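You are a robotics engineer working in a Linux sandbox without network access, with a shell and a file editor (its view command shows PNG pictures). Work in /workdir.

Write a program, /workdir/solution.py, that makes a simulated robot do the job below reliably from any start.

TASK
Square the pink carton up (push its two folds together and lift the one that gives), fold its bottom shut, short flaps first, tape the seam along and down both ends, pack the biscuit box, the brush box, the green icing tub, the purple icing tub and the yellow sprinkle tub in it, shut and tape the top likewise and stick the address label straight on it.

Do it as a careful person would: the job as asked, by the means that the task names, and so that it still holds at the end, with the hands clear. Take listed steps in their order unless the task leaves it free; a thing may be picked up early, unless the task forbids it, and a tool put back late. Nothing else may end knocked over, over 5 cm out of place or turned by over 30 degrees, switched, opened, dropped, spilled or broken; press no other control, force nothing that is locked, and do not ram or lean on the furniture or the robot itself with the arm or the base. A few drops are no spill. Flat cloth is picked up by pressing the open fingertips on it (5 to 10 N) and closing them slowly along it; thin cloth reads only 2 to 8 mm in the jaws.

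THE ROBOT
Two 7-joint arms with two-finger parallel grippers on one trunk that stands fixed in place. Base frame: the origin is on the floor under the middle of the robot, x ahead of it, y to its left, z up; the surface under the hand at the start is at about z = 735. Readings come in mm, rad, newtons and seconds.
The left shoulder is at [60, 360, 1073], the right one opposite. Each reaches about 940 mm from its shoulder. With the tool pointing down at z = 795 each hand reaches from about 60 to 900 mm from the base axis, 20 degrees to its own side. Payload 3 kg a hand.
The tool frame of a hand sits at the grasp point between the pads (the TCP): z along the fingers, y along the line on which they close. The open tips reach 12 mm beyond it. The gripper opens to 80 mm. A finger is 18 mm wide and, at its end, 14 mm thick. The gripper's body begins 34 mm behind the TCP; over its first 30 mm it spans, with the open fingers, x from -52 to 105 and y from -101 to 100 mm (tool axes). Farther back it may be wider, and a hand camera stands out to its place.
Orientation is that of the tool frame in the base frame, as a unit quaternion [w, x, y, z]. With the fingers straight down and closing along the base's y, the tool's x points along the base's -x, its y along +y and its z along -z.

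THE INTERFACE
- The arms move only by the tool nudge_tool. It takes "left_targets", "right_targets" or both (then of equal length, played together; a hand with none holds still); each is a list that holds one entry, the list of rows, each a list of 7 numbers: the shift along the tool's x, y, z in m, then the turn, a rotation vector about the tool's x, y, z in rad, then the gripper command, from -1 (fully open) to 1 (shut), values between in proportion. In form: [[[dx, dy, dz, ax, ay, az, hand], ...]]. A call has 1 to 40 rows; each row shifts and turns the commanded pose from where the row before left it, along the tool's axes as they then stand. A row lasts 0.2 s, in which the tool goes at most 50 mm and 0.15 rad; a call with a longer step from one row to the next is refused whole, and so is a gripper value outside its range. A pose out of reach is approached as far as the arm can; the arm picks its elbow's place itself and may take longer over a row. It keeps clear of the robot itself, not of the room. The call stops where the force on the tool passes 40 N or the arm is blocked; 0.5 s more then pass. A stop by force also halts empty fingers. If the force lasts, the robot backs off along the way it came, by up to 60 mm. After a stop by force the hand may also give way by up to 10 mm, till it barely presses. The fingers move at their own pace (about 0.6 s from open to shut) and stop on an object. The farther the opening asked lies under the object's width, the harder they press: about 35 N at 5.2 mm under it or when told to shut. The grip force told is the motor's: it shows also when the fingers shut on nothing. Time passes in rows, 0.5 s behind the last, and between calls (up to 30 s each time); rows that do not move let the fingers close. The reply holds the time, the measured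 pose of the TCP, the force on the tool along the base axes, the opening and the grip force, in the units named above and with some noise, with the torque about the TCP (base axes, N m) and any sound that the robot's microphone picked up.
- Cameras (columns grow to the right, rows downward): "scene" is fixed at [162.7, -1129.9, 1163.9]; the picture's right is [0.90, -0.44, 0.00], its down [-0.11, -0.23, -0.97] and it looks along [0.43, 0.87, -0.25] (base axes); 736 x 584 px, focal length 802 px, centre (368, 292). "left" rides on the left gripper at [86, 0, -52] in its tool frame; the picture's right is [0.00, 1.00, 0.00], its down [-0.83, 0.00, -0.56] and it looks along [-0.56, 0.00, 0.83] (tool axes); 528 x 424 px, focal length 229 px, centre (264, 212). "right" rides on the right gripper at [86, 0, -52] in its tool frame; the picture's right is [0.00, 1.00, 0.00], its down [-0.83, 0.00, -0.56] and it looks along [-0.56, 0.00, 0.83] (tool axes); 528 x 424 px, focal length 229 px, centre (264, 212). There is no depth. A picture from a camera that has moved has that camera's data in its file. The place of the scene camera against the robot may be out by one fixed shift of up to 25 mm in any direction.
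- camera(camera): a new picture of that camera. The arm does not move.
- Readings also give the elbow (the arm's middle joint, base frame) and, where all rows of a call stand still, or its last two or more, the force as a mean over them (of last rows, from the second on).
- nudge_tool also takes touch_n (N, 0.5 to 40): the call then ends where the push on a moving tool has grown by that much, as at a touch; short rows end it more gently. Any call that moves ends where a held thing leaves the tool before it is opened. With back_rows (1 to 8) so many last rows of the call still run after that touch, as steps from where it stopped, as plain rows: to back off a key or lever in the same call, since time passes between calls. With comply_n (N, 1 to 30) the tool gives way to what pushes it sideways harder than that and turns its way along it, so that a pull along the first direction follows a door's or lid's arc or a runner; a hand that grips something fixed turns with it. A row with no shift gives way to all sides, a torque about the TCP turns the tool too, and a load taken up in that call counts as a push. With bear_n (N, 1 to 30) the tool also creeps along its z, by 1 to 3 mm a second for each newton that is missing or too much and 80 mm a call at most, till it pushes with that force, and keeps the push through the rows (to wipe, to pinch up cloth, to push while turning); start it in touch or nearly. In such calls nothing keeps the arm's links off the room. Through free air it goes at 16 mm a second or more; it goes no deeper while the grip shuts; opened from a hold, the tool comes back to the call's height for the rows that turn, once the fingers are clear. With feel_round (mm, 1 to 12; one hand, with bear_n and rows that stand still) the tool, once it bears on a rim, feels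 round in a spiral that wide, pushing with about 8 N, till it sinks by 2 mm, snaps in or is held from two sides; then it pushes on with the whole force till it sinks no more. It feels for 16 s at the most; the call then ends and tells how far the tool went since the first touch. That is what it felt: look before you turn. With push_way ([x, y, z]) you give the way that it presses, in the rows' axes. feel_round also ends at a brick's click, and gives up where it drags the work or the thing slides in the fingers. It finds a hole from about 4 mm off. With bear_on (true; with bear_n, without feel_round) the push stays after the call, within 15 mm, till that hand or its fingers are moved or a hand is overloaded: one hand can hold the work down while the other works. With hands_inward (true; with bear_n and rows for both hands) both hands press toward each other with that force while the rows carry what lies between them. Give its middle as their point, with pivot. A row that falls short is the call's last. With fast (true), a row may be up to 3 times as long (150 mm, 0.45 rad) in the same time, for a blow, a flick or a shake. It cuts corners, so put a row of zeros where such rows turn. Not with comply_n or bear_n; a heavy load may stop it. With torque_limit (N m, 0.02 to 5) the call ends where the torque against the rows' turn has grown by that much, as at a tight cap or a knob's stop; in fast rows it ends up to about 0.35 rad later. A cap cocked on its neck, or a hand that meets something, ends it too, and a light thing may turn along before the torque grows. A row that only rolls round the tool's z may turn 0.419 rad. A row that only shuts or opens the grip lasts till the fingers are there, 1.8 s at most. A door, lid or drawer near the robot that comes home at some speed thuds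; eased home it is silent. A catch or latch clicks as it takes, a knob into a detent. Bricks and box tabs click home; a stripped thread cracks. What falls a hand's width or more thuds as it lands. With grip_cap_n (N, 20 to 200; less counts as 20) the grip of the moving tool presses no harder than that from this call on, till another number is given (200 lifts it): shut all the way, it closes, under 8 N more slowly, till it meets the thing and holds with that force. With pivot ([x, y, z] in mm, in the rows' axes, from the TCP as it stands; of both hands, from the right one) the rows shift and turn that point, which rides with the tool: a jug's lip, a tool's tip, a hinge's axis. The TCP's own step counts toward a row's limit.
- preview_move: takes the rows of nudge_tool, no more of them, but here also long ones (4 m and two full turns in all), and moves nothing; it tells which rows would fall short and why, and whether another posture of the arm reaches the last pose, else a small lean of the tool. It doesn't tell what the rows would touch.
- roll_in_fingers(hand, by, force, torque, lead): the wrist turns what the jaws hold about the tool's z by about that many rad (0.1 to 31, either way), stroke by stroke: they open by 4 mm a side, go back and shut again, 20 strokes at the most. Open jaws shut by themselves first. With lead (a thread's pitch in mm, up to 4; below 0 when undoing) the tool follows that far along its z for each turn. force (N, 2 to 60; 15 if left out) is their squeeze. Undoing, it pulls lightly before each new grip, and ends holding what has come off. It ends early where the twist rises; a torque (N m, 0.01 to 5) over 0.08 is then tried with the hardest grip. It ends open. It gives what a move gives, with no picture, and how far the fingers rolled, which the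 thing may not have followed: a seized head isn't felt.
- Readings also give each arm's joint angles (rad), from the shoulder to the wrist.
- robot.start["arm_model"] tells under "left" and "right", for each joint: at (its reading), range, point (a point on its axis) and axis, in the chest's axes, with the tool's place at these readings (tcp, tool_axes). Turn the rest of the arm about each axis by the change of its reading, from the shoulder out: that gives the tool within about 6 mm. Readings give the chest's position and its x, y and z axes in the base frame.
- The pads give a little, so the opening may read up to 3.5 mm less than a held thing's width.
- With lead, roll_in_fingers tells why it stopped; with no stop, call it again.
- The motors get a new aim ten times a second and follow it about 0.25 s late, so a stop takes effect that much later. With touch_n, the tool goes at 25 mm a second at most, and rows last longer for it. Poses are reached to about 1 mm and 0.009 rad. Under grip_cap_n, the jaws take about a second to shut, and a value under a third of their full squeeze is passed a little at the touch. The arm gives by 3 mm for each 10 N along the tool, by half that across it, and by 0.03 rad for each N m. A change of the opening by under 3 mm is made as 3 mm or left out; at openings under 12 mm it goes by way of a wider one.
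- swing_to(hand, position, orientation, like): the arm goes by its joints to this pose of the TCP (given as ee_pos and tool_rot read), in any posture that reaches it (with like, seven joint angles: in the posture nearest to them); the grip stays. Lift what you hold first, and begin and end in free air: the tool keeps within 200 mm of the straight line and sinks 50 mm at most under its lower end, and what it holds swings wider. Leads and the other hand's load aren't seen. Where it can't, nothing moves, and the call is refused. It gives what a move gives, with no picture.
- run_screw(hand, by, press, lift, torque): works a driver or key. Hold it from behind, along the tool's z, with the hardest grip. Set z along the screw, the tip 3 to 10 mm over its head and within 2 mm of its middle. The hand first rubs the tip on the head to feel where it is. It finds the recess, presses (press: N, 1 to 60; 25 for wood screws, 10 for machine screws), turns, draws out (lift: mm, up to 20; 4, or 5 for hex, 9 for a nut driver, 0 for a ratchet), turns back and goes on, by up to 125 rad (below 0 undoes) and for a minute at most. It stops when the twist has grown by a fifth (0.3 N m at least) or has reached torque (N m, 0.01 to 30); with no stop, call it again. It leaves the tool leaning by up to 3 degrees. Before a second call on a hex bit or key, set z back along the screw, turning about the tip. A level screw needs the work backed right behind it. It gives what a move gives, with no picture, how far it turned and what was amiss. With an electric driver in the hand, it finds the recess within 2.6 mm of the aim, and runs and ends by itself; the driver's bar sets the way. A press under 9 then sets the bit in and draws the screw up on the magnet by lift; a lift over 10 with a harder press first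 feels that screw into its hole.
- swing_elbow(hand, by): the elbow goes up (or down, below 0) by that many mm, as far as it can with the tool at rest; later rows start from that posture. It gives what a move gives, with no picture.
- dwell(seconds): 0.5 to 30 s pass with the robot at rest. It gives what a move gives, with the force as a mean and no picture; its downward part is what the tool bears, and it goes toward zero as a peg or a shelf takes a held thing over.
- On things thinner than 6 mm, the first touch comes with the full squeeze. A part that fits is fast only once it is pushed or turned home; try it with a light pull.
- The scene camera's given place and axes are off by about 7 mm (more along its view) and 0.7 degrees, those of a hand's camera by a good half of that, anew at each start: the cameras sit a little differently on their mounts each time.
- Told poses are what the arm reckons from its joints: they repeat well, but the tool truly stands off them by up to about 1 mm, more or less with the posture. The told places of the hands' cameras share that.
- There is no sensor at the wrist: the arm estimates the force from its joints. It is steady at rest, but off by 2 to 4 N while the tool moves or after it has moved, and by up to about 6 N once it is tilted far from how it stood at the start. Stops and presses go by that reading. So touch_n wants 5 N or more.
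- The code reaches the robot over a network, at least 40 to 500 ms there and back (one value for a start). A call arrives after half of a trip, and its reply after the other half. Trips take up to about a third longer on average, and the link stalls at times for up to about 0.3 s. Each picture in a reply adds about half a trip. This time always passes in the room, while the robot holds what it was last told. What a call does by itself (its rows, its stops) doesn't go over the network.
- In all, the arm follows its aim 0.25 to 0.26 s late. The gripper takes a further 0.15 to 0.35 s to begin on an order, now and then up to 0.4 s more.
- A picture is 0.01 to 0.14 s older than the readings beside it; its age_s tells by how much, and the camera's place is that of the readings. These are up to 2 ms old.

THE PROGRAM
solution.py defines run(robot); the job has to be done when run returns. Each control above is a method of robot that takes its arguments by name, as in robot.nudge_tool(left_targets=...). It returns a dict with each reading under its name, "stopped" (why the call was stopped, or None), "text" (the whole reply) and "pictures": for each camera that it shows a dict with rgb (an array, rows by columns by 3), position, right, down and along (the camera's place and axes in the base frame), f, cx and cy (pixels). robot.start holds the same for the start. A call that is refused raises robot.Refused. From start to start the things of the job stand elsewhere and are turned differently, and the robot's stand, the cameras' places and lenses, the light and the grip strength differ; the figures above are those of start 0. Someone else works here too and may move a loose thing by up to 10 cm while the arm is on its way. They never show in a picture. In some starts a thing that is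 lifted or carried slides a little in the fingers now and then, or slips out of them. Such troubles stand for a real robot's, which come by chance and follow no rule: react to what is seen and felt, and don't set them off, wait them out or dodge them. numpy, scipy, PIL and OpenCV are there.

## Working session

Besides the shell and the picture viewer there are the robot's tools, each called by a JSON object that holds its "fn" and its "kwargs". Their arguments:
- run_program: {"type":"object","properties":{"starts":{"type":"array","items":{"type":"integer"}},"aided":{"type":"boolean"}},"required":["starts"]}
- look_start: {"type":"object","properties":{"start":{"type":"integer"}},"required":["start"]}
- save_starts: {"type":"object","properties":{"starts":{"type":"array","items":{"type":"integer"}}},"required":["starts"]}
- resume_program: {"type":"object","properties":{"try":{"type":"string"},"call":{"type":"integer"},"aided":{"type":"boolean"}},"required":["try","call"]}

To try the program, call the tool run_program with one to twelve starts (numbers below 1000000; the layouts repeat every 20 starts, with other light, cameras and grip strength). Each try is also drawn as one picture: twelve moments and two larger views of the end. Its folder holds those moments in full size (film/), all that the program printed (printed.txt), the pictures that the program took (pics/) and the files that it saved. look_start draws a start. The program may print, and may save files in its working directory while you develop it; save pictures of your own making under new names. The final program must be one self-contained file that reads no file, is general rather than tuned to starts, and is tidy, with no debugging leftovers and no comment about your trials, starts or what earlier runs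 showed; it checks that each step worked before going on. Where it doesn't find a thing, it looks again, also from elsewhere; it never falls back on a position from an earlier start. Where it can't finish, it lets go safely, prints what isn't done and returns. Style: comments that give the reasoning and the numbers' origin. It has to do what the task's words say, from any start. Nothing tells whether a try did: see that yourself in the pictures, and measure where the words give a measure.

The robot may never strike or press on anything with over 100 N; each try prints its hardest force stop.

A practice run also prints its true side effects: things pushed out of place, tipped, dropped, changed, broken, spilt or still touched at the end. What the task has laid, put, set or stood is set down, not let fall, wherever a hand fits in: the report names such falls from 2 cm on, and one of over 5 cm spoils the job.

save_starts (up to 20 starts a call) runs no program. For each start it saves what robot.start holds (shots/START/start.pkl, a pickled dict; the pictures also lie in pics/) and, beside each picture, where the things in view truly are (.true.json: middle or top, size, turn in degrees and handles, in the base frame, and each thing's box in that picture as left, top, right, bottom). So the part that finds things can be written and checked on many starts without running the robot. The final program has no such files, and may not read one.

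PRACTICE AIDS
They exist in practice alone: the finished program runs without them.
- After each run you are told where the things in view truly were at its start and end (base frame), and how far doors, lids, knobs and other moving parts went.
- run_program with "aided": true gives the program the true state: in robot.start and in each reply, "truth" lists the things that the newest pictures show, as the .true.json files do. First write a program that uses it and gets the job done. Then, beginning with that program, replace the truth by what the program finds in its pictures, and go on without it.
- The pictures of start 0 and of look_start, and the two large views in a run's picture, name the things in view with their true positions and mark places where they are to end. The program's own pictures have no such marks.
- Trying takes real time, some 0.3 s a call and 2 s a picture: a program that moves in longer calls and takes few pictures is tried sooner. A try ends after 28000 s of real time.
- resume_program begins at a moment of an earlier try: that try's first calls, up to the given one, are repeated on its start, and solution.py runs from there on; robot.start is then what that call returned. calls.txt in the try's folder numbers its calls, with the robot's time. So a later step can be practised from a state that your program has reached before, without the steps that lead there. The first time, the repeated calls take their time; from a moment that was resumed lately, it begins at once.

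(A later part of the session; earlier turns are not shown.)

```bash
cd /workdir; cat src/c_things.py src/d_truth.py src/e_stand.py src/f_flaps.py src/z_dev.py
```

```text
# ---------------------------------------------------------------- the things' shapes

TABLE = 735                      # height of the work top
LENGTH, WIDTH, WALL = 210, 150, 101      # the carton between its creases
FLAP, CARD = 75, 3
END = LENGTH / 2 + CARD          # from the carton's middle to the outside of an end wall
SIDES = ('left', 'right', 'far', 'near')   # the standing carton's flaps, as the robot sees them
TIP = 12.4                       # a fingertip's reach beyond the TCP; it is 18 wide


class Tube:
    """The carton lying on its front wall, flat or opened to the angle `theta`.

    `fold` is the middle of its left fold, `u` points to the right one and `v` toward the top flaps.
    """

    def __init__(self, x, y, yaw, theta):
        self.fold, self.yaw, self.theta = vec(x, y, TABLE), yaw, theta
        self.u = vec(cosd(yaw), sind(yaw), 0)
        self.v = np.cross(Z, self.u)

    def blocks(self):
        reach = LENGTH + WIDTH * cosd(self.theta)
        return [(*(self.fold + reach / 2 * self.u)[:2], self.yaw, max(reach, LENGTH) / 2 + CARD, WALL / 2 + FLAP,
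                 TABLE + 2 * CARD + WIDTH * sind(self.theta), 0)]


class Box:
    """The standing carton.

    `rim` is the middle between the upper long creases, `s` points along the seam to the left and `f`
    across it, away from the robot. `skew` is how far the end walls are turned from square, and `flaps`
    tells how far each upper flap is folded in (0 upright, 90 shut), by the way it lies from the middle.
    """

    def __init__(self, x, y, yaw, upright, skew=0.0, flaps=None):
        self.upright, self.skew, self.flaps = upright, skew, flaps or {}
        self.rim = vec(x, y, TABLE + WALL + (CARD if upright else FLAP + 0.5))
        self.yaw = wrap(yaw - 90, 180) + 90
        self.s = vec(cosd(self.yaw), sind(self.yaw), 0)
        self.f = np.cross(self.s, Z)
        self.top = self.rim + CARD * Z

    def blocks(self):
        def out(*sides):
            return max(CARD, *(-FLAP * sind(self.flaps.get(side, 0)) for side in sides))

        top = self.rim[2] + max(CARD, *(FLAP * cosd(self.flaps.get(side, 0)) + CARD for side in SIDES))
        return [(*self.rim[:2], self.yaw, LENGTH / 2 + out('left', 'right'), WIDTH / 2 + CARD, top, 0),
                (*self.rim[:2], self.yaw, END, WIDTH / 2 + out('far', 'near'), top, 0)]


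def tip_pose(point, R, edge):
    """The pose that puts a fingertip's edge (+1: the one on the camera's side) on a point."""
    return point - R @ vec(9 * edge, 0, TIP), R


def leaning(out, lean):
    """Fingers down, the hand leaning by this much toward `out`, with its camera on that side."""
    return frame(-Z * cosd(lean) - out * sind(lean), out)

def see_box(b, *cams):
    T = peek(b, 'scene', 'left', 'right', kind='box')
    if 'pink carton' not in T: debug('box not in truth'); return b.box
    c = T['pink carton']; a = vec(cosd(c['yaw']), sind(c['yaw']), 0)
    th = [T[n]['now'] for n in T if n.endswith(('left wall', 'right wall'))] + [180 - T[n]['now'] for n in T if n.endswith('back wall')] + [90]
    up = c['centre'][2] < 845
    n = np.cross(Z, a) * (-1 if up else 1)
    C = vec(*c['centre']) + n * (1.5 + 75 * sind(th[0])) + a * 75 * cosd(th[0])
    box = Box(C[0], C[1], c['yaw'], up, th[0] - 90)
    for name, t in T.items():
        if name.endswith('top flap' if up else 'bottom flap'):
            d = vec(*t['pivot']) - box.rim
            k = ('left' if d @ box.s > 0 else 'right') if abs(d @ box.s) > 50 else ('far' if d @ box.f > 0 else 'near')
            box.flaps[k] = t['now']
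    debug('box', box.rim, box.yaw, 'tilt', c['tilt'], 'z', c['centre'][2], flaps(T))
    old = getattr(b, 'box', None)
    if old and old.upright == box.upright: box.flaps = {**old.flaps, **box.flaps}
    b.box = box; b.blocks['carton'] = box.blocks()
    return box


def truth_tube(T):
    th = ([T[n]['now'] for n in T if n.endswith(('left wall', 'right wall'))] + [180 - T[n]['now'] for n in T if n.endswith('back wall')] + [2])[0]
    if 'pink carton' in T:
        c = T['pink carton']; u = vec(cosd(c['yaw']), sind(c['yaw']), 0); o = vec(*c['centre'])
    else:
        w = T['pink carton back wall']; v = vec(*w['axis']) * np.sign(w['axis'][0]); u = np.cross(v, Z); o = vec(*w['centre']) - u * 150 * cosd(th); c = {}
    t = Tube(*(o - 105 * u)[:2], heading(u), th)
    debug('     tube', t.fold, round(t.yaw, 1), 'theta', th, 'z', c.get('centre', [0])[-1], 'tilt', c.get('tilt'), 'back', T.get('pink carton back wall', {}).get('centre'))
    return t


def see_tube(b):
    T = peek(b, 'scene', 'left', 'right', kind='tube')
    if 'pink carton' in T or 'pink carton back wall' in T: b.tube = truth_tube(T); b.blocks['carton'] = b.tube.blocks()
    return b.tube


def see_gun(b):
    g = peek(b, 'right', kind='gun').get('red tape gun')
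    if g: b.gun = vec(*g['handles'][0]), rot(Z, g['yaw'])
    return b.gun


def see_label(b):
    t = peek(b, 'scene', 'left', kind='label').get('address label')
    if t: b.label = vec(*t['centre']), vec(-sind(t['yaw']), cosd(t['yaw']), 0)
    return b.label


def truth_blocks(T):
    B = {}
    for name, t in T.items():
        if name.endswith(('tub', 'box')):
            B[name] = [(*t['centre'][:2], t['yaw'], t['size'][0] / 2, t['size'][1] / 2, t['foot_top_z'][1], 24 * name.endswith('tub'))]
        if name.endswith('gun') and t['centre'][2] < 780:
            at = lambda x, y: (vec(*t['handles'][0]) + rot(Z, t['yaw']) @ vec(x, y, 0))[:2]
            B['gun'] = [(*at(10, 0), t['yaw'], 70, 14, 780, 5), (*at(133, 27), 0, 53, 53, 793, 53), (*at(215, -15), t['yaw'], 33, 30, 793, 10)]
        if name == 'address label':
            B['feeder'] = [(t['centre'][0] - 14 * sind(t['yaw']), t['centre'][1] + 14 * cosd(t['yaw']), t['yaw'], 60, 71, 810, 0)]
    return B


def take_in(b, T):
    b.blocks.update(truth_blocks(T))
    if 'pink carton' in T or 'pink carton back wall' in T: b.tube = truth_tube(T); b.blocks['carton'] = b.tube.blocks()
    if 'red tape gun' in T: b.gun = vec(*T['red tape gun']['handles'][0]), rot(Z, T['red tape gun']['yaw'])
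    if 'address label' in T: t = T['address label']; b.label = vec(*t['centre']), vec(-sind(t['yaw']), cosd(t['yaw']), 0)


def survey(b):
    take_in(b, b.truth); b.home(); take_in(b, peek(b, 'scene', 'left', 'right', kind='survey'))
    mid = b.tube.fold + 180 * b.tube.u; b.edge = mid[0] - 150
    for dx, dy, z, turn in ((-20, 190, 1040, 70), (90, 190, 1010, -35)):
        b.ready({hand: [(vec(max(mid[0] + dx, 430), mid[1] + side * dy, z), rot(Z, -side * turn) @ DOWN)] for hand, side in zip(HANDS, (1, -1))})
        take_in(b, peek(b, 'left', 'right', kind='survey'))
    debug({k: np.round(v[0][:3]).tolist() for k, v in b.blocks.items()})


def see_thing(b, name, hand):
    t = peek(b, hand, kind='thing ' + name).get(name)
    if t:
        was = b.blocks[name][0]; b.blocks[name] = truth_blocks({name: t})[name]
        if np.hypot(*(vec(*was[:2]) - t['centre'][:2])) > 3: builtins_print('MOVED', name, was[:3], t['centre'], 't', b.reading['t'])
    return b.blocks[name][0][:3]


# ---------------------------------------------------------------- squaring the carton up

BENT = 134                       # the wall creases spring back by some 44 degrees, so they go that far past square


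def square_ways(tube):
    """Both hands' poses that open the lying tube and bend it past square, by stages.

    The left fingers stop the left fold. The pad of the right hand's outer finger sits in the right fold and
    leads it on its arc. From square on, its press holds the tube on the table, and the left hand makes way.
    """
    u, start = tube.u, tube.theta
    hand = rot(tube.v, 4) @ frame(-Z, -tube.v)             # 4 degrees keep the inner finger just off the top wall

    def place(theta, along, up):
        # The tube slides right as it opens, so that it stays within the room that it took when flat.
        return tube.fold + (along + min(140 * (cosd(start) - cosd(theta)), 80 * cosd(start))) * u + up * Z

    def stop(theta, gap):
        # From 57 degrees on the wall meets the back of the hand, 39 mm ahead of the fingers and 64 mm above the fold.
        along = min(-CARD * sind(theta), (64 * cosd(theta) - CARD) / sind(theta) - 39)
        return tip_pose(place(theta, along - gap, 2.7), leaning(-u, 3), -1)

    def lead(theta, gap, press):
        # Only a push on the upper layer opens the flat carton, so the fingertip begins 1.5 mm above the hinge.
        up = CARD + 0.5 + WIDTH * sind(theta) + np.interp(theta, (20, 45), (1.5, 0)) - press
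        return place(theta, LENGTH + WIDTH * cosd(theta) + gap, up) - hand @ vec(0, -40, TIP), hand

    def squeezed(theta):
        # The arms give about 1 mm for each newton of squeeze between them, and 1 mm for 3 N of press.
        overlap = np.interp(theta, (6, 25, 45), (9, 7, 4))
        return stop(theta, -overlap), lead(theta, -overlap, np.interp(theta, (45, 85), (0, 5)))

    rising = np.r_[start + np.arange(0, 6, 2), np.linspace(start + 8, 93, 12)] if start < 80 else [start, max(start, 93)]
    over = np.linspace(rising[-1], BENT, 7)
    held, aside = lead(rising[-1], -2, 5), shifted(stop(87, 60), 200 * Z)
    stages = {'down': [[shifted(pose, rise * Z) for pose in (stop(start, 10), lead(start, 9, 0))] for rise in (170, 50, 0)],
              'raise': [squeezed(a) for a in rising],
              'leave': [(shifted(stop(rising[-1], 12), 60 * Z), held), (aside, held)],
              'bend': [(aside, lead(a, -1, np.interp(a, (100, BENT), (5, 1.5)))) for a in over],
              'ease': [(aside, lead(a, 0, 1.5)) for a in (*over[-2:0:-1], 91)],
              'away': [(aside, lead(91, 0, -8)), (aside, lead(91, 10, -90))]}
    return {name: paired(moments) for name, moments in stages.items()}


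def joined(ways):
    return {hand: [pose for way in ways for pose in way[hand]] for hand in HANDS}


def outline(corners):
    return np.array([[*(p + (q - p) * k), 3] for p, q in zip(corners, np.roll(corners, 1, 0)) for k in np.arange(0, 1, 0.05)])


def score(b, ways, **how):
    options = b.options(ways, **how)
    return options[0][0] if options else -9


def flat_outline(flat):
    return outline([flat.fold + 10 * Z + i * flat.u + j * flat.v for i, j in ((0, 126), (0, -126), (360, -126), (360, 126))])


def room_for(b, flat):
    stages = square_ways(flat)
    hands = np.vstack([hand_balls([stages['down'][hand][-1], *stages['raise'][hand][::3]], opening)
                       for hand, opening in zip(HANDS, (50, 80))])
    return min(gap_to_blocks(hands, b.clutter()), gap_to_blocks(flat_outline(flat), b.clutter()) + 8)


def make_room(b, flat):
    """Slides the flat carton a little under two fingertips where the hands would not fit beside its folds."""
    def moved(dx, dy, turn):
        x, y, _ = flat.fold + 180 * flat.u + vec(dx, dy, 0) - 180 * rot(Z, turn) @ flat.u
        return Tube(x, y, flat.yaw + turn, flat.theta)

    if room_for(b, flat) > 6:
        return flat
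    moves = [vec(dx, dy, turn) for dx in (0, -20, -35, -50) for dy in range(-45, 46, 15) for turn in (0, -6, 6, -12, 12)]
    move = max(moves, key=lambda m: min(room_for(b, moved(*m)), 12) - np.linalg.norm(m * vec(1, 1, 2)) / 15)
    goal = moved(*move)
    debug('room', room_for(b, flat), move, room_for(b, goal))
    if room_for(b, goal) < room_for(b, flat) + 3:
        return flat
    start, end = ((t.fold + 180 * t.u + (6 + TIP) * Z, frame(-Z, -t.v)) for t in (flat, goal))
    hand = 'left' if start[0][1] > 0 else 'right'
    b.ready({hand: [shifted(start, 200 * Z), start, end]}, 80)
    b.move(hand, shifted(start, 20 * Z))
    b.move(hand, shifted(start, -6 * Z), step=4, touch_n=7); st(b, 'touch')
    down = (b.aim[hand][0][2] - start[0][2] - 1) * Z
    b.move(hand, shifted(start, down), shifted(end, down), step=5, turn=0.03, still=2); st(b, 'slid')
    b.move(hand, shifted(end, 200 * Z))
    b.home()
    return see_tube(b)


def square_up(b):
    tube = see_tube(b)
    if tube.theta < 8:
        tube = make_room(b, tube)
    b.jaws('left', 50, still=0)
    b.ready(joined(square_ways(tube).values()))
    stages = square_ways(see_tube(b))
    b.go(part(stages['down'], 0, 2))
    b.go(part(stages['down'], 2), step=10)
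    for name, step in (('raise', 6), ('leave', 30), ('bend', 8), ('ease', 10), ('away', 30)):
        b.go(stages[name], step=step, still=3); st(b, name)
        if name == 'bend':
            b.dwell(4)                                     # a crease takes its set only with time

# ---------------------------------------------------------------- folding flaps

def on_flap(crease, out, angle, radius, lean, edge=-1, off=0):
    """A fingertip's edge on a flap that is folded in by `angle`, `radius` from its crease and `off` above it."""
    point = crease - out * (radius * sind(angle) - off * cosd(angle)) + Z * (radius * cosd(angle) + off * sind(angle))
    return tip_pose(point, leaning(out, lean), edge)


def from_above(hand, way, rise, out=np.zeros(3)):
    """The way with two poses put before it: one to swing to, clear of the other hand, and one right above it."""
    aside = Y * (60 if hand == 'left' else -60)
    return [shifted(way[0], Z * rise + out + aside), shifted(way[0], Z * rise), *way]


def long_sides(box):
    """Hand, crease and way out for the long flaps.

    Each hand stands 38 mm to its own side, so that the arms pass each other. Its open fingers (47 mm to
    either side) still straddle the middle, so the two pushes do not spin the carton.
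    """
    return [(hand, box.rim + side * (WIDTH / 2 * box.f + 38 * box.s), side * box.f) for hand, side in zip(HANDS, (1, -1))]


def run_ways(b, ways_for, jaws):
    """Brings the hands above the carton, looks at it once more, and returns the ways for it as it stands then."""
    b.ready(ways_for(b.box), jaws)
    return ways_for(see_box(b))


def short_sides(box):
    return [(hand, box.rim + out * LENGTH / 2 - 3.5 * Z, out) for hand, out in zip(HANDS, (box.s, -box.s))]


def splay(b, sides, jaws):
    """Bends two flaps out of the way. For packing they go farther, and are held there so that they stay low."""
    most = 118 if b.box.upright else 100

    def ways_for(box):
        return {hand: from_above(hand, [on_flap(crease, out, -a, 60, 12, 1) for a in (-8, *np.linspace(10, most, 10))], 60, 50 * out)
                for hand, crease, out in sides(box)}

    ways = run_ways(b, ways_for, jaws)
    b.go(part(ways, 1, 3), step=20)
    b.go(part(ways, 3), step=10)
    if b.box.upright:
        b.dwell(3)
    b.go({hand: [*way[:5:-1], shifted(way[6], 130 * Z)] for hand, way in ways.items()}, step=20)


def raising(crease, out, lean, angle):
    """The side of the fingers meets the edge of a flap that stands at `angle` and brings it upright."""
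    def at(a, off):
        return tip_pose(crease - out * (FLAP * sind(a) - off) + Z * (FLAP * cosd(a) - 12), leaning(out, lean), -1)

    return [at(angle, 16), *(at(a, 1) for a in np.linspace(angle, 0, 5)[:4])]


def fold_short(b):
    def ways_for(box):
        ways = {}
        for hand, crease, out in short_sides(box):
            way = raising(crease, out, 12, min(box.flaps.get(hand, -70 * box.upright) - 4, 0))
            way += [on_flap(crease, out, a, r, 12, -1, 1) for a, r in ((0, 70), (15, 69), (30, 67), (45, 64), (60, 61), (77, 58))]
            way += [on_flap(crease, out, a, r, lean, 1) for a, r, lean in
                    ((90, 40, 12), (105, 39, 10), (120, 39, 7), (132, 39, 4), (142, 40, 2), (151, 40, 0), (159, 39.5, 0))]
            ways[hand] = from_above(hand, way, 60)
        return ways

    ways = run_ways(b, ways_for, 50)
    b.go(part(ways, 1, 3), step=15)
    b.go(part(ways, 3), step=6)
    b.dwell(8)
    b.go({hand: [*way[-2:-8:-1], shifted(way[-7], 120 * Z)] for hand, way in ways.items()}, step=10)


def fold_long(b):
    def ways_for(box):
        ways = {}
        for hand, crease, out in long_sides(box):
            way = raising(crease, out, 0, box.flaps.get('far' if hand == 'left' else 'near', -70 if box.upright else -50) - 4)
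            way += [on_flap(crease, out, a, r, lean, -1, 2) for a, r, lean in
                    ((10, 56, 2), (20, 54, 5), (35, 50, 9), (50, 46, 13), (65, 42, 16), (74, 40, 16))]
            ways[hand] = from_above(hand, way + [on_flap(crease, out, 92, 25, 18, 1, 2)], 110)
        return ways

    ways = run_ways(b, ways_for, 80)
    b.go(part(ways, 1, 3), step=15)
    b.go(part(ways, 3), step=5)
    b.dwell(8)
    b.go({hand: [*way[12:9:-1], shifted(way[10], 120 * Z)] for hand, way in ways.items()}, step=10)


# ---- development only
import json
np.set_printoptions(precision=1, suppress=True, linewidth=200)
_LOG = open('log.txt', 'w')
def debug(*a):
    _LOG.write(' '.join(str(x) for x in a) + '\n'); _LOG.flush()
builtins_print = print
print = debug
_call, _init = Bot.call, Bot.__init__
def _dev_init(self, robot):
    if 'arm_model' not in robot.start: robot.start['arm_model'] = MODEL
    robot.start.setdefault('chest position', [0, 0, 1073.0])
    _init(self, robot); self.truth = {t['name']: t for t in robot.start.get('truth') or []}; self.n = 0
def _dev_call(self, control, **kw):
    try: rep = _call(self, control, **kw)
    except Trouble as e:
        debug('   >>', e); raise
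    self.n += 1
    for t in rep.get('truth') or []: self.truth[t['name']] = t
    for l in rep['text'].split('\n'):
        if not any(l.startswith(k) for k in ('t:', 'left_', 'right_', 'chest', 'left joints', 'right joints', 'taken', 'hardest press', 'stops so far')): debug('   >>', l[:300])
    return rep
Bot.call, Bot.__init__ = _dev_call, _dev_init
def st(b, tag=''):
    f = lambda h: f"{h[0].upper()}{b.get(h,'ee_pos')} F{b.get(h,'contact_force')} w{b.get(h,'grip_width')} g{b.get(h,'grip_force'):.0f}"
    debug(f"{tag} #{b.n} t={b.reading['t']} {f('left')} | {f('right')}")
_LOOKS = open('looks.jsonl', 'w') if _LOG.name == 'log.txt' else open('/dev/null', 'w')
def peek(b, *cams, kind=''):
    b.truth = {}
    for c in cams or ('scene',): b.call('camera', camera=c)
    _LOOKS.write(json.dumps({'n': b.n, 'kind': kind, 'step': getattr(b, 'step', ''), 'cams': cams or ('scene',), 'truth': b.truth,
                             'reading': {k: v for k, v in b.reading.items() if k.startswith(('left_', 'right_')) or k == 't'}}, default=lambda a: np.asarray(a).tolist()) + '\n'); _LOOKS.flush()
    return b.truth
def flaps(T):
    return ' '.join(f"{''.join(w[0] for w in n.split()[2:])}={t['now']:.1f}" for n, t in sorted(T.items()) if 'now' in t and n.startswith('pink'))
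MODEL = {'left': {'at': [0.07435, -0.25045, 0.085, 2.34852, 0.0274, 1.04423, 0.14923], 'range': [[-2.86234, 2.86234], [-1.72788, 1.72788], [-2.86234, 2.86234], [0.10472, 3.03687], [-2.86234, 2.86234], [-0.57596, 3.12414], [-3.64774, 2.07694]], 'point': [[60.0, 360.0, 0.0], [60.0, 360.0, 0.0], [-18.1, 365.8, 306.1], [60.8, 352.9, 326.5], [429.9, 297.2, 204.3], [429.9, 297.2, 204.3], [516.8, 284.4, 97.2]], 'axis': [[0.0, 0.0, -1.0], [0.0743, 0.9972, 0.0], [0.2472, -0.0184, -0.9688], [0.156, 0.9875, 0.021], [-0.8548, 0.1243, 0.5038], [0.1424, 0.9898, -0.0027], [0.0018, 0.0024, 1.0]], 'slides': [False, False, False, False, False, False, False], 'tcp': [516.6, 284.2, -2.8], 'tool_axes': [[-1.0, -0.0063, 0.0019], [-0.0063, 1.0, -0.0024], [-0.0018, -0.0024, -1.0]]}, 'right': {'at': [0.35744, 0.18919, 0.06912, 2.05844, -0.01676, 0.89396, 0.43651], 'range': [[-2.86234, 2.86234], [-1.72788, 1.72788], [-2.86234, 2.86234], [0.10472, 3.03687], [-2.86234, 2.86234], [-0.57596, 3.12414], [-3.64774, 2.07694]], 'point': [[60.0, -360.0, 0.0], [60.0, -360.0, 0.0], [115.7, -339.2, 310.4], [189.4, -305.6, 294.9], [508.3, -158.7, 118.9], [508.3, -158.7, 118.9], [588.1, -121.5, 12.0]], 'axis': [[0.0, 0.0, 1.0], [-0.3499, 0.9368, 0.0], [0.1761, 0.0658, 0.9822], [-0.4125, 0.9109, 0.013], [0.7071, 0.3292, -0.6258], [-0.4221, 0.9066, -0.0001], [0.0006, 0.0002, -1.0]], 'slides': [False, False, False, False, False, False, False], 'tcp': [588.2, -121.5, -88.0], 'tool_axes': [[-1.0, 0.0008, -0.0006], [0.0008, 1.0, 0.0002], [0.0006, 0.0002, -1.0]]}}
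CAM_P = vec(86, 0, -52)
CAM_AX = np.column_stack([vec(0, 1, 0), unit([-0.8265, 0, -0.563]), unit([-0.563, 0, 0.8265])])
def cam_pose(eye, target, right):
    al = unit(np.asarray(target, float) - eye); r = unit(np.asarray(right, float) - al * np.dot(right, al))
    R = np.column_stack([r, np.cross(al, r), al]) @ CAM_AX.T
    return np.asarray(eye, float) - R @ CAM_P, R
def far_pic(b):
    box = b.box
    b.ready({'left': [cam_pose(box.top + box.s * 300 + Z * 100, box.top + box.s * 100 - Z * 30, -box.f)]}); peek(b, 'left', kind='far')
```

```bash
cd /workdir; cat src/g_carry.py src/h_tape.py
```

```text
# ---------------------------------------------------------------- moving the standing carton

def footprint(box):
    foot = box.rim * vec(1, 1, 0) + (TABLE + 15) * Z
    return outline([foot + END * i * box.s + 78 * j * box.f for i, j in ((1, 1), (1, -1), (-1, -1), (-1, 1))])


def work_place(b, upright):
    """Square to the robot, near where both arms work best, with room for the hands at its ends."""
    def merit(box):
        foot = box.rim * vec(1, 1, 0)
        hands = clasp(foot + (TABLE + 76) * Z, 90, 0, 14)
        if not upright:
            hands += clasp(box.top - 75 * Z, 90, 180, 14) + clasp(foot + 37 * box.f + 881 * Z, 90, 30, 14)
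        room = min(gap_to_blocks(footprint(box), b.clutter()) - 10, gap_to_blocks(hand_balls(hands, 80), b.clutter()),
                   gap_to_blocks(taping_balls(box), b.blocks['feeder']))
        return min(room, 15) - np.hypot(box.rim[0] - 510, 1.5 * (box.rim[1] + 45)) / 15

    best = max((Box(x, y, 90, upright) for x in range(440, 600, 10) for y in range(-95, 6, 10) if x > b.edge + 90), key=merit)
    debug('work place', best.rim, merit(best))
    return best


def clasp(middle, yaw, roll, gap, pitch=7):
    """Both hands with their fingertips flat on the end walls, `gap` off them; at roll 0 the cameras are up.

    Only the tips' flat ends have grip on card, so the hands slope by no more than 7 degrees while they hold.
    """
    s, pitch = vec(cosd(yaw), sind(yaw), 0), pitch * cosd(roll)
    poses = []
    for out in (s, -s):
        up = rot(s, roll) @ Z
        R = frame(-out * cosd(pitch) - up * sind(pitch), up)
        poses.append((middle + out * (END + gap + 9 * sind(abs(pitch))) - R[:, 2] * TIP, R))
    return poses


def roll_ways(start, end):
    """Clasps the carton, lifts it, rolls it and sets it down; start and end are (middle, yaw, roll) of the clasp."""
    def at(place, rise, gap, pitch=7):
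        return clasp(place[0] + rise * Z, *place[1:], gap, pitch)

    # 5 mm of overlap a side presses with some 15 N; at 965 mm the corners swing clear of the goods.
    rolling = [[a + (b - a) * k for a, b in zip(start, end)] for k in np.linspace(0, 1, 11)]
    stages = {'near': [at(start, 190, 50, 25), at(start, 0, 14)], 'press': [at(start, 0, -5), at(start, 15, -5)],
              'roll': [at(place, 965 - place[0][2], -5) for place in rolling] + [at(end, 12, -5)],
              'set': [at(end, 0, -5), at(end, 0, 14)], 'away': [at(end, 210, 50, 25)]}
    return {name: paired(moments) for name, moments in stages.items()}


def roll_carton(b, candidates, opening):
    """Takes the best of the ways that `candidates` makes for the carton as it is seen."""
    def merit(stages):
        options = b.options(joined(stages.values()))
        room = min(gap_to_blocks(hand_balls(way, opening), b.clutter()) for way in joined(stages.values()).values())
        debug('  roll option', options[0][0] if options else None, room)
        return min(options[0][0] if options else -9, 0.2) + min(room, 20) / 100

    choices = candidates()
    best = max(range(len(choices)), key=lambda k: merit(choices[k]))
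    b.ready(joined(choices[best].values()), opening)
    stages = candidates()[best]
    for name, step in (('near', 30), ('press', 5), ('roll', 25), ('set', 4), ('away', 35)):
        b.go(stages[name], step=step, turn=0.12); st(b, name)


def upend(b, goal):
    """Stands the squared tube at the goal, bottom up.

    The clasp is 115 mm high and 20 mm toward the bottom flaps, which keeps the hands above the goods at both ends.
    """
    def candidates():
        tube = see_tube(b)
        start = tube.fold + (LENGTH / 2 + 112 * cosd(tube.theta)) * tube.u - 20 * tube.v + 115 * Z
        end = goal.rim * vec(1, 1, 0) + 37 * goal.f + (TABLE + FLAP + WALL / 2 + 21) * Z
        return [roll_ways((start, tube.yaw + 180, roll), (end, goal.yaw, roll + 90)) for roll in (-90, -60, -30, -135, -180)]

    roll_carton(b, candidates, 20)


def turn_over(b, goal):
    def candidates():
        box = see_box(b)
        return [roll_ways((box.top - 75 * Z, box.yaw, -180), (goal.rim * vec(1, 1, 0) + (TABLE + 76) * Z, goal.yaw, 0))]

    roll_carton(b, candidates, 80)


def shove(b, goal):
    """Slides the open carton to the goal, with two fingers against a wall from inside."""
    for axis, half in (('f', WIDTH / 2), ('s', LENGTH / 2)):
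        def way_for(box):
            far = (goal.rim - box.rim) @ getattr(box, axis)
            out = getattr(box, axis) * np.sign(far)
            R = frame(-Z, -rot(Z, goal.yaw - box.yaw) @ out)
            start = box.rim - 11 * Z + (half - 9) * out
            end = start + abs(far) * out
            return [(start - 12 * out + 120 * Z, R), (start - 12 * out, R), (end, R), (end - 8 * out, R), (end - 8 * out + 120 * Z, R)]

        if abs((goal.rim - b.box.rim) @ getattr(b.box, axis)) > 12:
            way = way_for(b.box)
            hand = max(HANDS, key=lambda hand: score(b, {hand: way}, alone=True))
            b.park(other(hand))
            b.ready({hand: way}, 80)
            way = way_for(see_box(b))
            b.move(hand, *way[:2], step=20)
            b.move(hand, *way[2:4], step=8)
            b.move(hand, way[4])
            b.box.rim = b.box.rim + (goal.rim - b.box.rim) @ getattr(b.box, axis) * getattr(b.box, axis)
            see_box(b)

# ---------------------------------------------------------------- the tape gun
# Its axes: origin in the middle of the handle, x toward the roller, y toward the blade's side.

GUN_GRIP, GUN_ROLLER, ROLLER_RADIUS = vec(55, 0, 0), vec(235.7, -30.1, 0), 13
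GUN_TO_TOOL = rot(Y, -17) @ DOWN
GUN_BALLS = np.array([[-45, 0, 0, 22], [-5, 0, 0, 22], [133, 27, 0, 58], [215, -15, 0, 40]], float)


def gun_way(origin, axes):
    pose = origin + axes @ GUN_GRIP, axes @ GUN_TO_TOOL
    return [shifted(pose, Z * rise) for rise in (250, 120, 30, 0, 250)]


def gun_in_hand(b):
    g = peek(b, 'scene', 'right', kind='gun in hand').get('red tape gun'); p, R = b.pose('right')
    if g: debug('   gun in hand', GUN_TO_TOOL @ R.T @ (vec(*g['centre']) - p), GUN_TO_TOOL @ R.T @ (vec(*g['handles'][0]) - p), g['yaw'], g['tilt'])


def take_gun(b):
    b.ready({'right': gun_way(*b.gun)}, 50)
    b.move('right', gun_way(*b.gun)[1])
    way = gun_way(*see_gun(b))
    b.move('right', *way[1:3])
    b.move('right', way[3], step=5, still=2); st(b, 'down')
    b.jaws('right', 0); st(b, 'gripped')
    b.arms['right'].load = np.c_[(GUN_BALLS[:, :3] - GUN_GRIP) @ GUN_TO_TOOL, GUN_BALLS[:, 3]]
    b.shift('right', 20 * Z, step=4)
    b.move('right', way[4], step=25); gun_in_hand(b)
    return way


def put_gun(b, way):
    b.ready({'right': way}); gun_in_hand(b)
    b.move('right', *way[1:3], step=20)
    b.move('right', shifted(way[3], 3 * Z), step=3, still=2); st(b, 'down')
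    b.jaws('right', 50)
    b.arms['right'].load = np.zeros((0, 4))
    b.move('right', way[1], step=10)
    b.move('right', way[0])


class Stroke:
    """One strip of tape: up the right end wall, along the seam and down the left end wall."""

    def __init__(self, b, box):
        self.b, self.box, self.place = b, box, None

    def pose(self, along, up, lean, pry=0):
        """The hand's pose with the roller's middle at this place from the top's middle; the handle leads by `lean`.

        With `pry` the hand is turned on by that much about its grip, so that the gun twists in the jaws.
        """
        s = self.box.s
        x, y = -s * sind(lean) - Z * cosd(lean), Z * sind(lean) - s * cosd(lean)
        axes = np.column_stack([x, y, np.cross(x, y)])
        return self.box.top + s * along + Z * up + axes @ (GUN_GRIP - GUN_ROLLER), axes @ rot(Z, -pry) @ GUN_TO_TOOL

    def go(self, *places, **how):
        """Moves through the places (along, up, lean, pry), turning about the roller on the way."""
        way = []
        for place in places:
            place = np.r_[place, 0][:4]
            last = place if self.place is None else self.place
            n = int(np.abs(place - last)[2:].max() / 4) + 1
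            way += [self.pose(*(last + (place - last) * k / n)) for k in range(1, n + 1)]
            self.place = place
        r = self.b.move('right', *way, **how)
        b = self.b; p, R = b.pose('right'); ro = p + R @ GUN_TO_TOOL.T @ (GUN_ROLLER - GUN_GRIP) - self.box.top
        debug('  cmd', vec(*self.place), 'is', vec(ro @ self.box.s, ro[2], ro @ self.box.f), 'tq %.2f' % self.twist(), 'F', b.get('right', 'contact_force'), 'w', b.get('right', 'grip_width'), 'L', b.get('left', 'contact_force'), dict(b.heard))
        return r

    def twist(self):
        return self.b.get('right', 'torque') @ self.box.f

    def press(self, way, step, most):
        """Presses the roller on by steps along `way` (along, up) till tape is heard to come off the roll."""
        self.b.heard.clear()
        for _ in range(int(most / step)):
            self.go(self.place + step * vec(*way, 0, 0), step=step, still=2)
            if self.b.heard['rip']:
                return True
        return False


def taping_balls(box):
    """The hand and the gun where they come lowest, at the left end wall."""
    way = [Stroke(None, box).pose(*place) for place in ((115, -50, 76), (117, -48, 55), (160, -48, 45))]
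    gun = (GUN_BALLS[:, :3] - GUN_GRIP) @ GUN_TO_TOOL
    return np.vstack([hand_balls(way, 22), *(np.c_[p + gun @ R.T, GUN_BALLS[:, 3]] for p, R in way)])


def tape(b):
    box = b.box; k = Stroke(b, box); s, f = box.s, box.f
    NEAR, TOP, FAR = 4, 10, 76
    plan_r = [k.pose(*p) for p in ((-170, 130, 0), (-150, -50, NEAR), (-118, -50, NEAR, 6), (-118, -10, NEAR, 16), (-118, 20, NEAR), (-95, 20, TOP), (10, 13, TOP), (100, 13, TOP), (98, 15, FAR), (125, 0, FAR), (115, -50, FAR), (117, -48, 36), (160, -48, 45), (160, 45, 35))]
    b.park('left'); b.jaws('left', 80, still=0)
    b.ready({'right': plan_r}, alone=True)
    seam = box.top + 82 * s - 7 * Z
    hold = [tip_pose(seam + Z * z, leaning(s, lean), 1) for z, lean in ((180, 10), (90, 10), (60, 10), (2, 10), (0, 30), (0, 58))]
    b.ready({'left': hold + hold[-1:] * 6, 'right': plan_r[:1] * 6 + plan_r[1:7]}, stay=('right',))
    b.move('left', *hold[1:3]); b.move('left', hold[3], step=4, still=2); st(b)
    b.move('left', *hold[4:], turn=0.08); b.jaws('left', 56); st(b)
    k.box = box = see_box(b)
    k.go((-150, -50, NEAR), step=20)
    k.go((-126, -50, NEAR), step=5, still=3)
    for pry in (1, 2, 3, 4, 6): k.go((-121, -50, NEAR, pry), step=3, turn=0.03, still=2)
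    for up, pry in ((-40, 7), (-30, 8), (-20, 8.5), (-10, 9)):
        k.go((-121, up, NEAR, pry), step=3, still=2)
    k.go((-123, -10, NEAR, 0), (-126, -8, NEAR), (-124, 20, NEAR), (-100, 20, TOP), step=4, turn=0.08, still=3); gun_in_hand(b)
    k.press((0, -1), 1.5, 12)
    level = k.place[1] - 1
    for al in (-70, -40, 10): k.go((al, level, TOP), step=5, still=3)
    b.shift('left', 30 * Z + 20 * s, step=5)
    b.shift('left', 100 * Z + 150 * s + 100 * X, step=30)
    b.park('left')
    for al in (50, 100): k.go((al, level, TOP), step=5, still=3)
    k.go((100, 22, TOP), (98, 24, FAR), step=14, still=3)
    k.box = box = see_box(b); s, f = box.s, box.f
    press = tip_pose(box.top + 62 * f - 10 * s - 10 * Z, leaning(f * cosd(20) + s * sind(20), 20), 1)
    hold = [shifted(press, 110 * Z + 40 * f), shifted(press, 25 * Z), press]
    b.ready({'left': hold + [press] * 4, 'right': plan_r[8:9] * 3 + plan_r[9:13]}, 80, stay=('right',))
    b.move('left', hold[1], step=15); b.move('left', press, step=3, still=2); st(b)
    k.box = box = see_box(b)
    k.go((120, 22, FAR), (130, 6, FAR), (130, -7, FAR), step=3, still=3)
    k.press((-1, 0), 1.5, 18)
    wall = k.place[0]
    for up in (-18, -28, -38, -48): k.go((k.place[0] - 0.5, up, FAR), step=3, still=3)
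    b.heard.clear()
    for lean in (70, 60, 50, 45, 42, 39, 36, 33, 30, 27, 24):
        k.go((wall - 3, -48, lean), step=8, still=3)
        if b.heard['snap']: break
    k.go((135, -48, 45), (160, -48, 45), step=8, still=3)
    b.move('left', hold[0], step=15); b.park('left')
    k.go((160, 45, 35), (100, 80, 25), (-190, 130, 0), step=20)
```

```bash
cd /workdir; cat src/i_pack.py src/j_label.py dev/e30.py dev/b.sh dev/rect.py dev/mont.py dev/fake.py
```

```text
# ---------------------------------------------------------------- packing

# Length, width and height, in the order of packing.
GOODS = {'green icing tub': (48, 48, 36), 'purple icing tub': (48, 48, 36), 'yellow sprinkle tub': (48, 48, 36),
         'biscuit box': (105, 52, 34), 'brush box': (140, 34, 20)}
# The short flaps are bent far into the carton to make them stay, which leaves the goods only the middle 60 mm
# of its length: three tubs on the floor, the biscuit box across them and the brush box on top. The hand is
# nearly as long as the opening, so it dips in tilted and leans its camera clear of the rim.
# A place is: along, across, the TCP's height, tilt and lean.
PLACES = ((-18, 36, 797, 14, 20), (-18, -36, 797, 14, 20), (18, 0, 797, 14, 14), (0, 0, 810, 0, 14), (0, 0, 828, 0, 0))


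def pick_way(thing, name, yaw, lean):
    # Taken 2 mm under its top, a thing hangs as deep into the carton as can be; the fingertips stay off the table.
    pose = vec(*thing[:2], TABLE + min(GOODS[name][2] - 2, 34) - 3 * (name == 'brush box')), leaning(vec(cosd(yaw), sind(yaw), 0), -lean)
    return [shifted(pose, Z * rise) for rise in (240, 70, 0, 240)]


def stow_way(box, place, side):
    along, across, z, tilt, lean = place
    R = rot(np.cross(box.s * (np.sign(along) or 1), Z), tilt) @ leaning(box.f * side, -lean)
    p = box.rim * vec(1, 1, 0) + along * box.s + across * box.f
    return [(p + Z * height, R) for height in (1000, 900, z)]


def open_carton(box):
    """The carton with its splayed flaps, as blocks."""
    return [(*box.rim[:2], box.yaw, length, width, box.rim[2] + 35, 0) for length, width in ((END + 72, 78), (END, 78 + 72))]


def picks(b, name, lean, box):
    """Yaws at which the hand fits over the thing, as (room, yaw), roomiest first."""
    thing, (length, width, _) = b.blocks[name][0], GOODS[name]
    yaws = np.arange(0, 360, 15) if length == width else thing[2] + vec(0, 180)
    blocks = b.clutter(name) + open_carton(box)
    return sorted(((min(gap_to_blocks(hand_balls(pick_way(thing, name, yaw, lean)[2:3], width + 18), blocks), 15), yaw)
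                   for yaw in yaws), reverse=True)


def make_way(b, waiting):
    """Slides the carton away from the goods where the hand does not fit between; `waiting` is [(name, place)]."""
    def rooms(box):
        return (picks(b, name, place[4], box)[0][0] for name, place in waiting)

    def merit(box):
        passed = [Box(x, y, 90, True) for x, y in ((box.rim[0], b.box.rim[1]), box.rim[:2])]
        if min(gap_to_blocks(footprint(at), b.clutter()) for at in passed) < 8:
            return -np.inf
        return np.minimum(list(rooms(box)), 10) @ vec(3, 1, 1, 1, 1)[:len(waiting)] - np.abs(box.rim - b.box.rim).sum() / 25

    if next(rooms(b.box)) < 8:
        x0, y0, _ = b.box.rim
        goal = max((Box(x, y0 + dy, 90, True) for x in np.arange(x0, max(b.edge + 70, 320), -25) for dy in range(-100, 101, 25)), key=merit)
        debug('make way', list(rooms(b.box)), goal.rim, list(rooms(goal)))
        shove(b, goal)


def pack(b, name, place):
    width, lean = GOODS[name][1], place[4]
    choices = []
    for hand in HANDS:
        stow = max((score(b, {hand: stow_way(b.box, place, side)}, alone=True), side) for side in ([np.sign(place[1])] if place[1] else (-1, 1)))
        for room, yaw in picks(b, name, lean, b.box)[:12]:
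            options = b.options({hand: pick_way(b.blocks[name][0], name, yaw, lean)}, alone=True)
            if options:
                swing = np.abs(options[0][1][hand] - b.get(hand, 'joint angles')).max()
                choices.append((min(options[0][0], stow[0], 0.3) + room / 30 - swing / 50, hand, yaw, stow[1], room, options[0][0], stow[0]))
    debug(name, max(choices))
    _, hand, yaw, side, *_ = max(choices)
    b.park(other(hand))
    way = pick_way(b.blocks[name][0], name, yaw, lean)
    b.ready({hand: way}, width + 18)
    see_thing(b, name, hand)
    b.move(hand, way[1])
    way = pick_way(see_thing(b, name, hand), name, yaw, lean)
    b.move(hand, way[1])
    b.move(hand, way[2], step=15)
    b.jaws(hand, 0); st(b, 'grip')
    b.move(hand, way[3], step=30)
    del b.blocks[name]
    b.ready({hand: stow_way(b.box, place, side)})
    way = stow_way(see_box(b), place, side); held(b, name, hand)
    b.move(hand, *way[:2]); b.move(hand, shifted(way[2], 50 * Z), step=15)
    touched = b.move(hand, way[2], step=5, touch_n=7); st(b, f'in {touched}'); peek(b, hand, kind='in ' + name); held(b, name, hand)
    b.jaws(hand, width + 8)
    b.move(hand, way[1], step=15)
    b.move(hand, way[0])
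    t = peek(b, hand, kind='packed ' + name).get(name); box = b.box
    if t: debug('  lies at', vec((vec(*t['centre']) - box.rim) @ box.s, (vec(*t['centre']) - box.rim) @ box.f, t['centre'][2]), t['tilt'], t['yaw'])


def held(b, name, hand):
    t = b.truth.get(name); p, R = b.pose(hand)
    if t: debug('  in hand', R.T @ (vec(*t['centre']) - p), 'tilt', t['tilt'], 'w', b.get(hand, 'grip_width'))


def pack_all(b):
    waiting = list(zip(GOODS, PLACES))
    while waiting:
        make_way(b, waiting)
        pack(b, *waiting.pop(0))
    shove(b, work_place(b, True))


# ---------------------------------------------------------------- the address label

LABEL_LENGTH, LABEL_WIDTH = 114, 76
LABEL_BITE = 17                  # how much of the label's free end the fingers take


def pinching(tip, way, pitch):
    """The left hand's pose that holds the label at this point, running along `way` and down by `pitch`.

    The fingers cross the label at 35 degrees. Straight along it, the wrist would be stretched and could not turn.
    """
    R = frame(way * cosd(pitch) - Z * sind(pitch), np.cross(Z, way)) @ rot(Y, 35)
    return tip - R[:, 2] * TIP, R


def peel_way(label):
    """Gets under the end that overhangs the feeder, lifts that stiff end as the jaws shut, and draws the label off."""
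    middle, way = label
    tip = middle - way * (LABEL_LENGTH / 2 - LABEL_BITE)
    return [pinching(tip + Z * up - way * back, way, pitch) for back, up, pitch in
            ((50, 130, 35), (50, 35, 35), (0, 7, 35), (0, 17, 35), (20, 55, 35), (0, 200, 85))]


def label_spot(box, along):
    # As on the leaflet: in the middle of one long flap's length, 33 mm beside the seam.
    return box.top + 33 * box.f + along * box.s


def lay_way(box):
    """The hanging end lands first; the hand then draws back and down, so that the label trails and cannot curl under."""
    return [pinching(label_spot(box, along) + up * Z, -box.s, pitch) for along, up, pitch in
            ((50, 190, 85), (-10, 120, 55), (-10, 86, 55), (8, 74, 55), (22, 56, 55), (32, 38, 55), (38, 23, 55))]


def press_way(box, along, lean):
    pose = tip_pose(label_spot(box, along), leaning(-box.s, lean), 1 if lean else 0)
    return [shifted(pose, up * Z) for up in (10, -8)]


def press(b, way):
    """Comes down to a touch and 3 mm on, which is some 10 N."""
    b.move('right', way[0], step=20)
    touched = b.move('right', way[1], touch_n=6)
    b.shift('right', -3 * Z, still=3); st(b, f'press {touched}')


def lab(b, tag):
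    t = peek(b, 'scene', 'right', kind='label ' + tag).get('address label'); box = b.box
    if t: d = vec(*t['centre']) - box.top; debug('   label', tag, vec(d @ box.s, d @ box.f, d[2]), 'yaw', wrap(t['yaw'] + 90 - box.yaw, 180), 'tilt', t['tilt'], vec(*t['foot_top_z']) - box.top[2])


def stick_label(b):
    b.park('right')
    b.ready({'left': peel_way(b.label) + lay_way(b.box)}, 50)
    b.move('left', peel_way(see_label(b))[1])
    way = peel_way(see_label(b))
    b.move('left', way[1]); b.move('left', way[2], step=6, still=1)
    b.jaws('left', 14)
    b.move('left', way[3], step=4, still=4, jaws=0); st(b, 'pinched'); lab(b, 'pinched')
    b.move('left', way[4], step=6)
    lay = lay_way(b.box)
    b.move('left', way[5], lay[0], step=25)
    watch = shifted(press_way(b.box, -45, 35)[0], 130 * Z - 70 * b.box.s)
    b.ready({'left': lay + lay[-1:], 'right': [watch] * len(lay) + press_way(b.box, -25, 35)[1:]}, 36, stay=('left',))
    box = see_box(b); lay = lay_way(box)
    b.move('left', *lay[:2], step=15); lab(b, 'hanging')
    b.move('left', *lay[2:], step=5); lab(b, 'laid')
    first, second = (press_way(box, along, 35) for along in (-45, -25))
    press(b, first); b.move('right', first[0])
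    press(b, second)
    b.jaws('left', 8); st(b, 'open'); lab(b, 'open')
    b.move('left', pinching(label_spot(box, 65) + 40 * Z, -box.s, 55), step=3); st(b, 'out'); lab(b, 'out')
    b.shift('left', 150 * Z + 100 * box.s)
    b.move('right', second[0])
    b.park('left')
    for along in (-8, 18, 44, -40):
        way = press_way(box, along, 0)
        press(b, way); b.move('right', way[0])
    b.shift('right', 150 * Z); lab(b, 'done')
    b.home(); lab(b, 'done'); peek(b, 'left')
def lab_pose(tip, d, pitch, side):
    z = d * cosd(pitch) - Z * sind(pitch); R = frame(z, side * np.cross(Z, d))
    return tip - z * TIP, R
def label_try(b):
    def way(side):
        c, d = b.label
        return [shifted(lab_pose(c - d * 39, d, 35, side), -d * a + Z * z) for a, z in ((60, 200), (50, 35), (0, 0), (0, 150))]
    side = max((1, -1), key=lambda s: score(b, {'left': way(s)})); debug('label', side, score(b, {'left': way(side)}))
    b.ready({'left': way(side)}, 40); see_label(b); b.move('left', way(side)[1]); c, d = see_label(b); w = way(side)
    b.move('left', w[2], step=6, still=2); st(b); debug(peek(b, 'scene', 'left').get('address label'))
    b.jaws('left', 0); st(b); debug(peek(b, 'scene', 'left').get('address label'))
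    for i in range(5):
        b.shift('left', (10 * Z - 10 * d) * (1 + i // 2), step=4, still=2); st(b); debug(peek(b, 'scene', 'left').get('address label'))
def stand(b):
    for k in range(2):
        square_up(b)
        if abs(see_tube(b).theta - 87) < 6: break
    upend(b, work_place(b, False)); see_box(b)
def seal(b):
    b.home(); see_box(b); way = take_gun(b); tape(b); put_gun(b, way); b.home(); see_box(b); far_pic(b); b.home()
STEPS = [('survey', survey), ('stand', stand), ('splay', lambda b: splay(b, long_sides, 80)), ('short', fold_short), ('long', fold_long), ('seal', seal),
         ('turn', lambda b: (turn_over(b, work_place(b, True)), see_box(b))), ('splay long', lambda b: splay(b, long_sides, 80)), ('splay short', lambda b: (splay(b, short_sides, 0), see_box(b))),
         ('pack', pack_all), ('top short', fold_short), ('top long', fold_long), ('top seal', seal), ('label', label_try)]
def run(robot):
    b = Bot(robot)
    for name, step in STEPS:
        b.step = name; debug('=====', name, b.n, b.reading['t'])
        try: step(b)
        except Trouble as e:
            builtins_print('TROUBLE in', name, 'call', b.n, e); st(b); peek(b, 'scene', 'left', 'right'); return
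    builtins_print('END')
#!/bin/bash
# b.sh experiment [eyes]
cd /workdir; cat src/a_base.py src/b_arm.py src/c_things.py src/${2:-d_truth}.py src/[e-y]_*.py src/z_dev.py dev/$1.py > solution.py; python3 -m pyflakes solution.py 2>/dev/null | grep undefined; python3 -m py_compile solution.py
import sys,cv2,numpy as np,json
def load(f):
    c=json.load(open(f[:-4]+'.json')); c={k:np.array(v) for k,v in c.items()}; c['rgb']=cv2.imread(f); return c
def proj(c,P):
    d=np.asarray(P,float)-c['position']; z=d@c['along']
    return np.stack([c['cx']+c['f']*(d@c['right'])/z-0.5, c['cy']+c['f']*(d@c['down'])/z-0.5],-1)
def rect(c,o,u,v,ur,vr,s,grid=10):
    o,u,v=map(lambda a:np.array(a,float),(o,u,v))
    U,V=np.meshgrid(np.arange(ur[0],ur[1],1/s),np.arange(vr[1],vr[0],-1/s))
    px=proj(c,o+U[...,None]*u+V[...,None]*v).astype(np.float32)
    im=cv2.remap(c['rgb'],px[...,0],px[...,1],cv2.INTER_CUBIC)
    if grid:
        ov=im.copy()
        for a in range(int(np.ceil(ur[0]/grid))*grid,int(ur[1]),grid):
            x=int((a-ur[0])*s); cv2.line(ov,(x,0),(x,im.shape[0]),(255,255,0),1); cv2.putText(im,str(a),(x+1,10),0,0.35,(255,0,0),1);cv2.putText(ov,str(a),(x+1,10),0,0.35,(255,0,0),1)
        for a in range(int(np.ceil(vr[0]/grid))*grid,int(vr[1]),grid):
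            y=int((vr[1]-a)*s); cv2.line(ov,(0,y),(im.shape[1],y),(255,255,0),1); cv2.putText(im,str(a),(0,y-1),0,0.35,(255,0,0),1);cv2.putText(ov,str(a),(0,y-1),0,0.35,(255,0,0),1)
        im=cv2.addWeighted(im,0.7,ov,0.3,0)
    return im
import sys,cv2,numpy as np,glob,os
# usage: mont.py out cols scale files...
out,cols,sc=sys.argv[1],int(sys.argv[2]),float(sys.argv[3])
ims=[]
for f in sys.argv[4:]:
    crop=None
    if '@' in f:
        f,c=f.split('@'); crop=[int(x) for x in c.split(',')]
    im=cv2.imread(f)
    if crop: im=im[crop[1]:crop[3],crop[0]:crop[2]]
    im=cv2.resize(im,None,fx=sc,fy=sc,interpolation=cv2.INTER_CUBIC if sc>1 else cv2.INTER_AREA)
    cv2.putText(im,os.path.basename(f)[:-4],(3,14),0,0.5,(0,0,255),1); ims.append(im)
H=max(i.shape[0] for i in ims);W=max(i.shape[1] for i in ims)
rows=(len(ims)+cols-1)//cols
c=np.zeros((rows*H,cols*W,3),np.uint8)
for k,i in enumerate(ims): c[k//cols*H:k//cols*H+i.shape[0],k%cols*W:k%cols*W+i.shape[1]]=i
cv2.imwrite(out,c)
"""Dry run of solution.py on a robot that only integrates its rows: finds crashes, tells nothing about physics."""
import sys,pickle,copy,time
exec(open('/workdir/dev/off2.py').read().replace("_LOG = sys.stdout","_LOG = open('/tmp/fake.log','w')"))
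A=vec
exec(open('/workdir/dev/truths.py').read())
class Fake:
    class Refused(Exception): pass
    def __init__(s,i):
        s.start=pickle.load(open(f'/workdir/shots/{i}/start.pkl','rb')); s.T=list(things(i).values()); s.start['truth']=s.T
        s.r={k:v for k,v in s.start.items() if k not in('pictures','truth')}; s.r.update(text='',stopped=None); s.n=0
        s.arms={h:Arm(s.start['arm_model'][h],vec(*s.start['chest position']),sd) for h,sd in zip(HANDS,(1,-1))}
    def pose(s,h):
        w,x,y,z=s.r[h+'_tool_rot']; return vec(*s.r[h+'_ee_pos']),Rotation.from_quat([x,y,z,w]).as_matrix()
    def put(s,h,p,R,q=None):
        x,y,z,w=Rotation.from_matrix(R).as_quat(); s.r[h+'_ee_pos']=p; s.r[h+'_tool_rot']=[w,x,y,z]
        s.r[h+'_joint angles']=s.arms[h].inverse((p,R),np.array([s.r[h+'_joint angles'] if q is None else q]))[0][0]
    def reply(s,dt): s.n+=1; s.r['t']+=dt; return dict(s.r)
    def nudge_tool(s,**k):
        for h in HANDS:
            for row in k.get(h+'_targets',[[]])[0]:
                assert np.linalg.norm(row[:3])<=0.05 and np.linalg.norm(row[3:6])<=0.15 and abs(row[6])<=1,row
                p,R=s.pose(h); s.put(h,p+R@vec(*row[:3])*1000,R@Rotation.from_rotvec(row[3:6]).as_matrix()); s.r[h+'_grip_width']=40*(1-row[6]); n=len(k[h+'_targets'][0])
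        return s.reply(0.2*n+0.8)
    def swing_to(s,hand,position,orientation,like):
        w,x,y,z=orientation; s.put(hand,vec(*position),Rotation.from_quat([x,y,z,w]).as_matrix(),like); return s.reply(3)
    def dwell(s,seconds): return s.reply(seconds)
    def camera(s,camera): return dict(s.reply(0.3),truth=s.T,pictures={camera:s.start['pictures'][camera]})
if __name__=='__main__':
    _wp=work_place
    def work_place(b,up):
        b.fake=_wp(b,up); return b.fake
    def see_box(b):
        if hasattr(b,'fake') and (not hasattr(b,'box') or b.box.upright!=b.fake.upright): b.box=b.fake
        return b.box
    for i in sys.argv[1:]:
        f=Fake(int(i)); t=time.time(); run(f); builtins_print('calls',f.n,'sim',round(f.r['t']),'cpu',round(time.time()-t))
```

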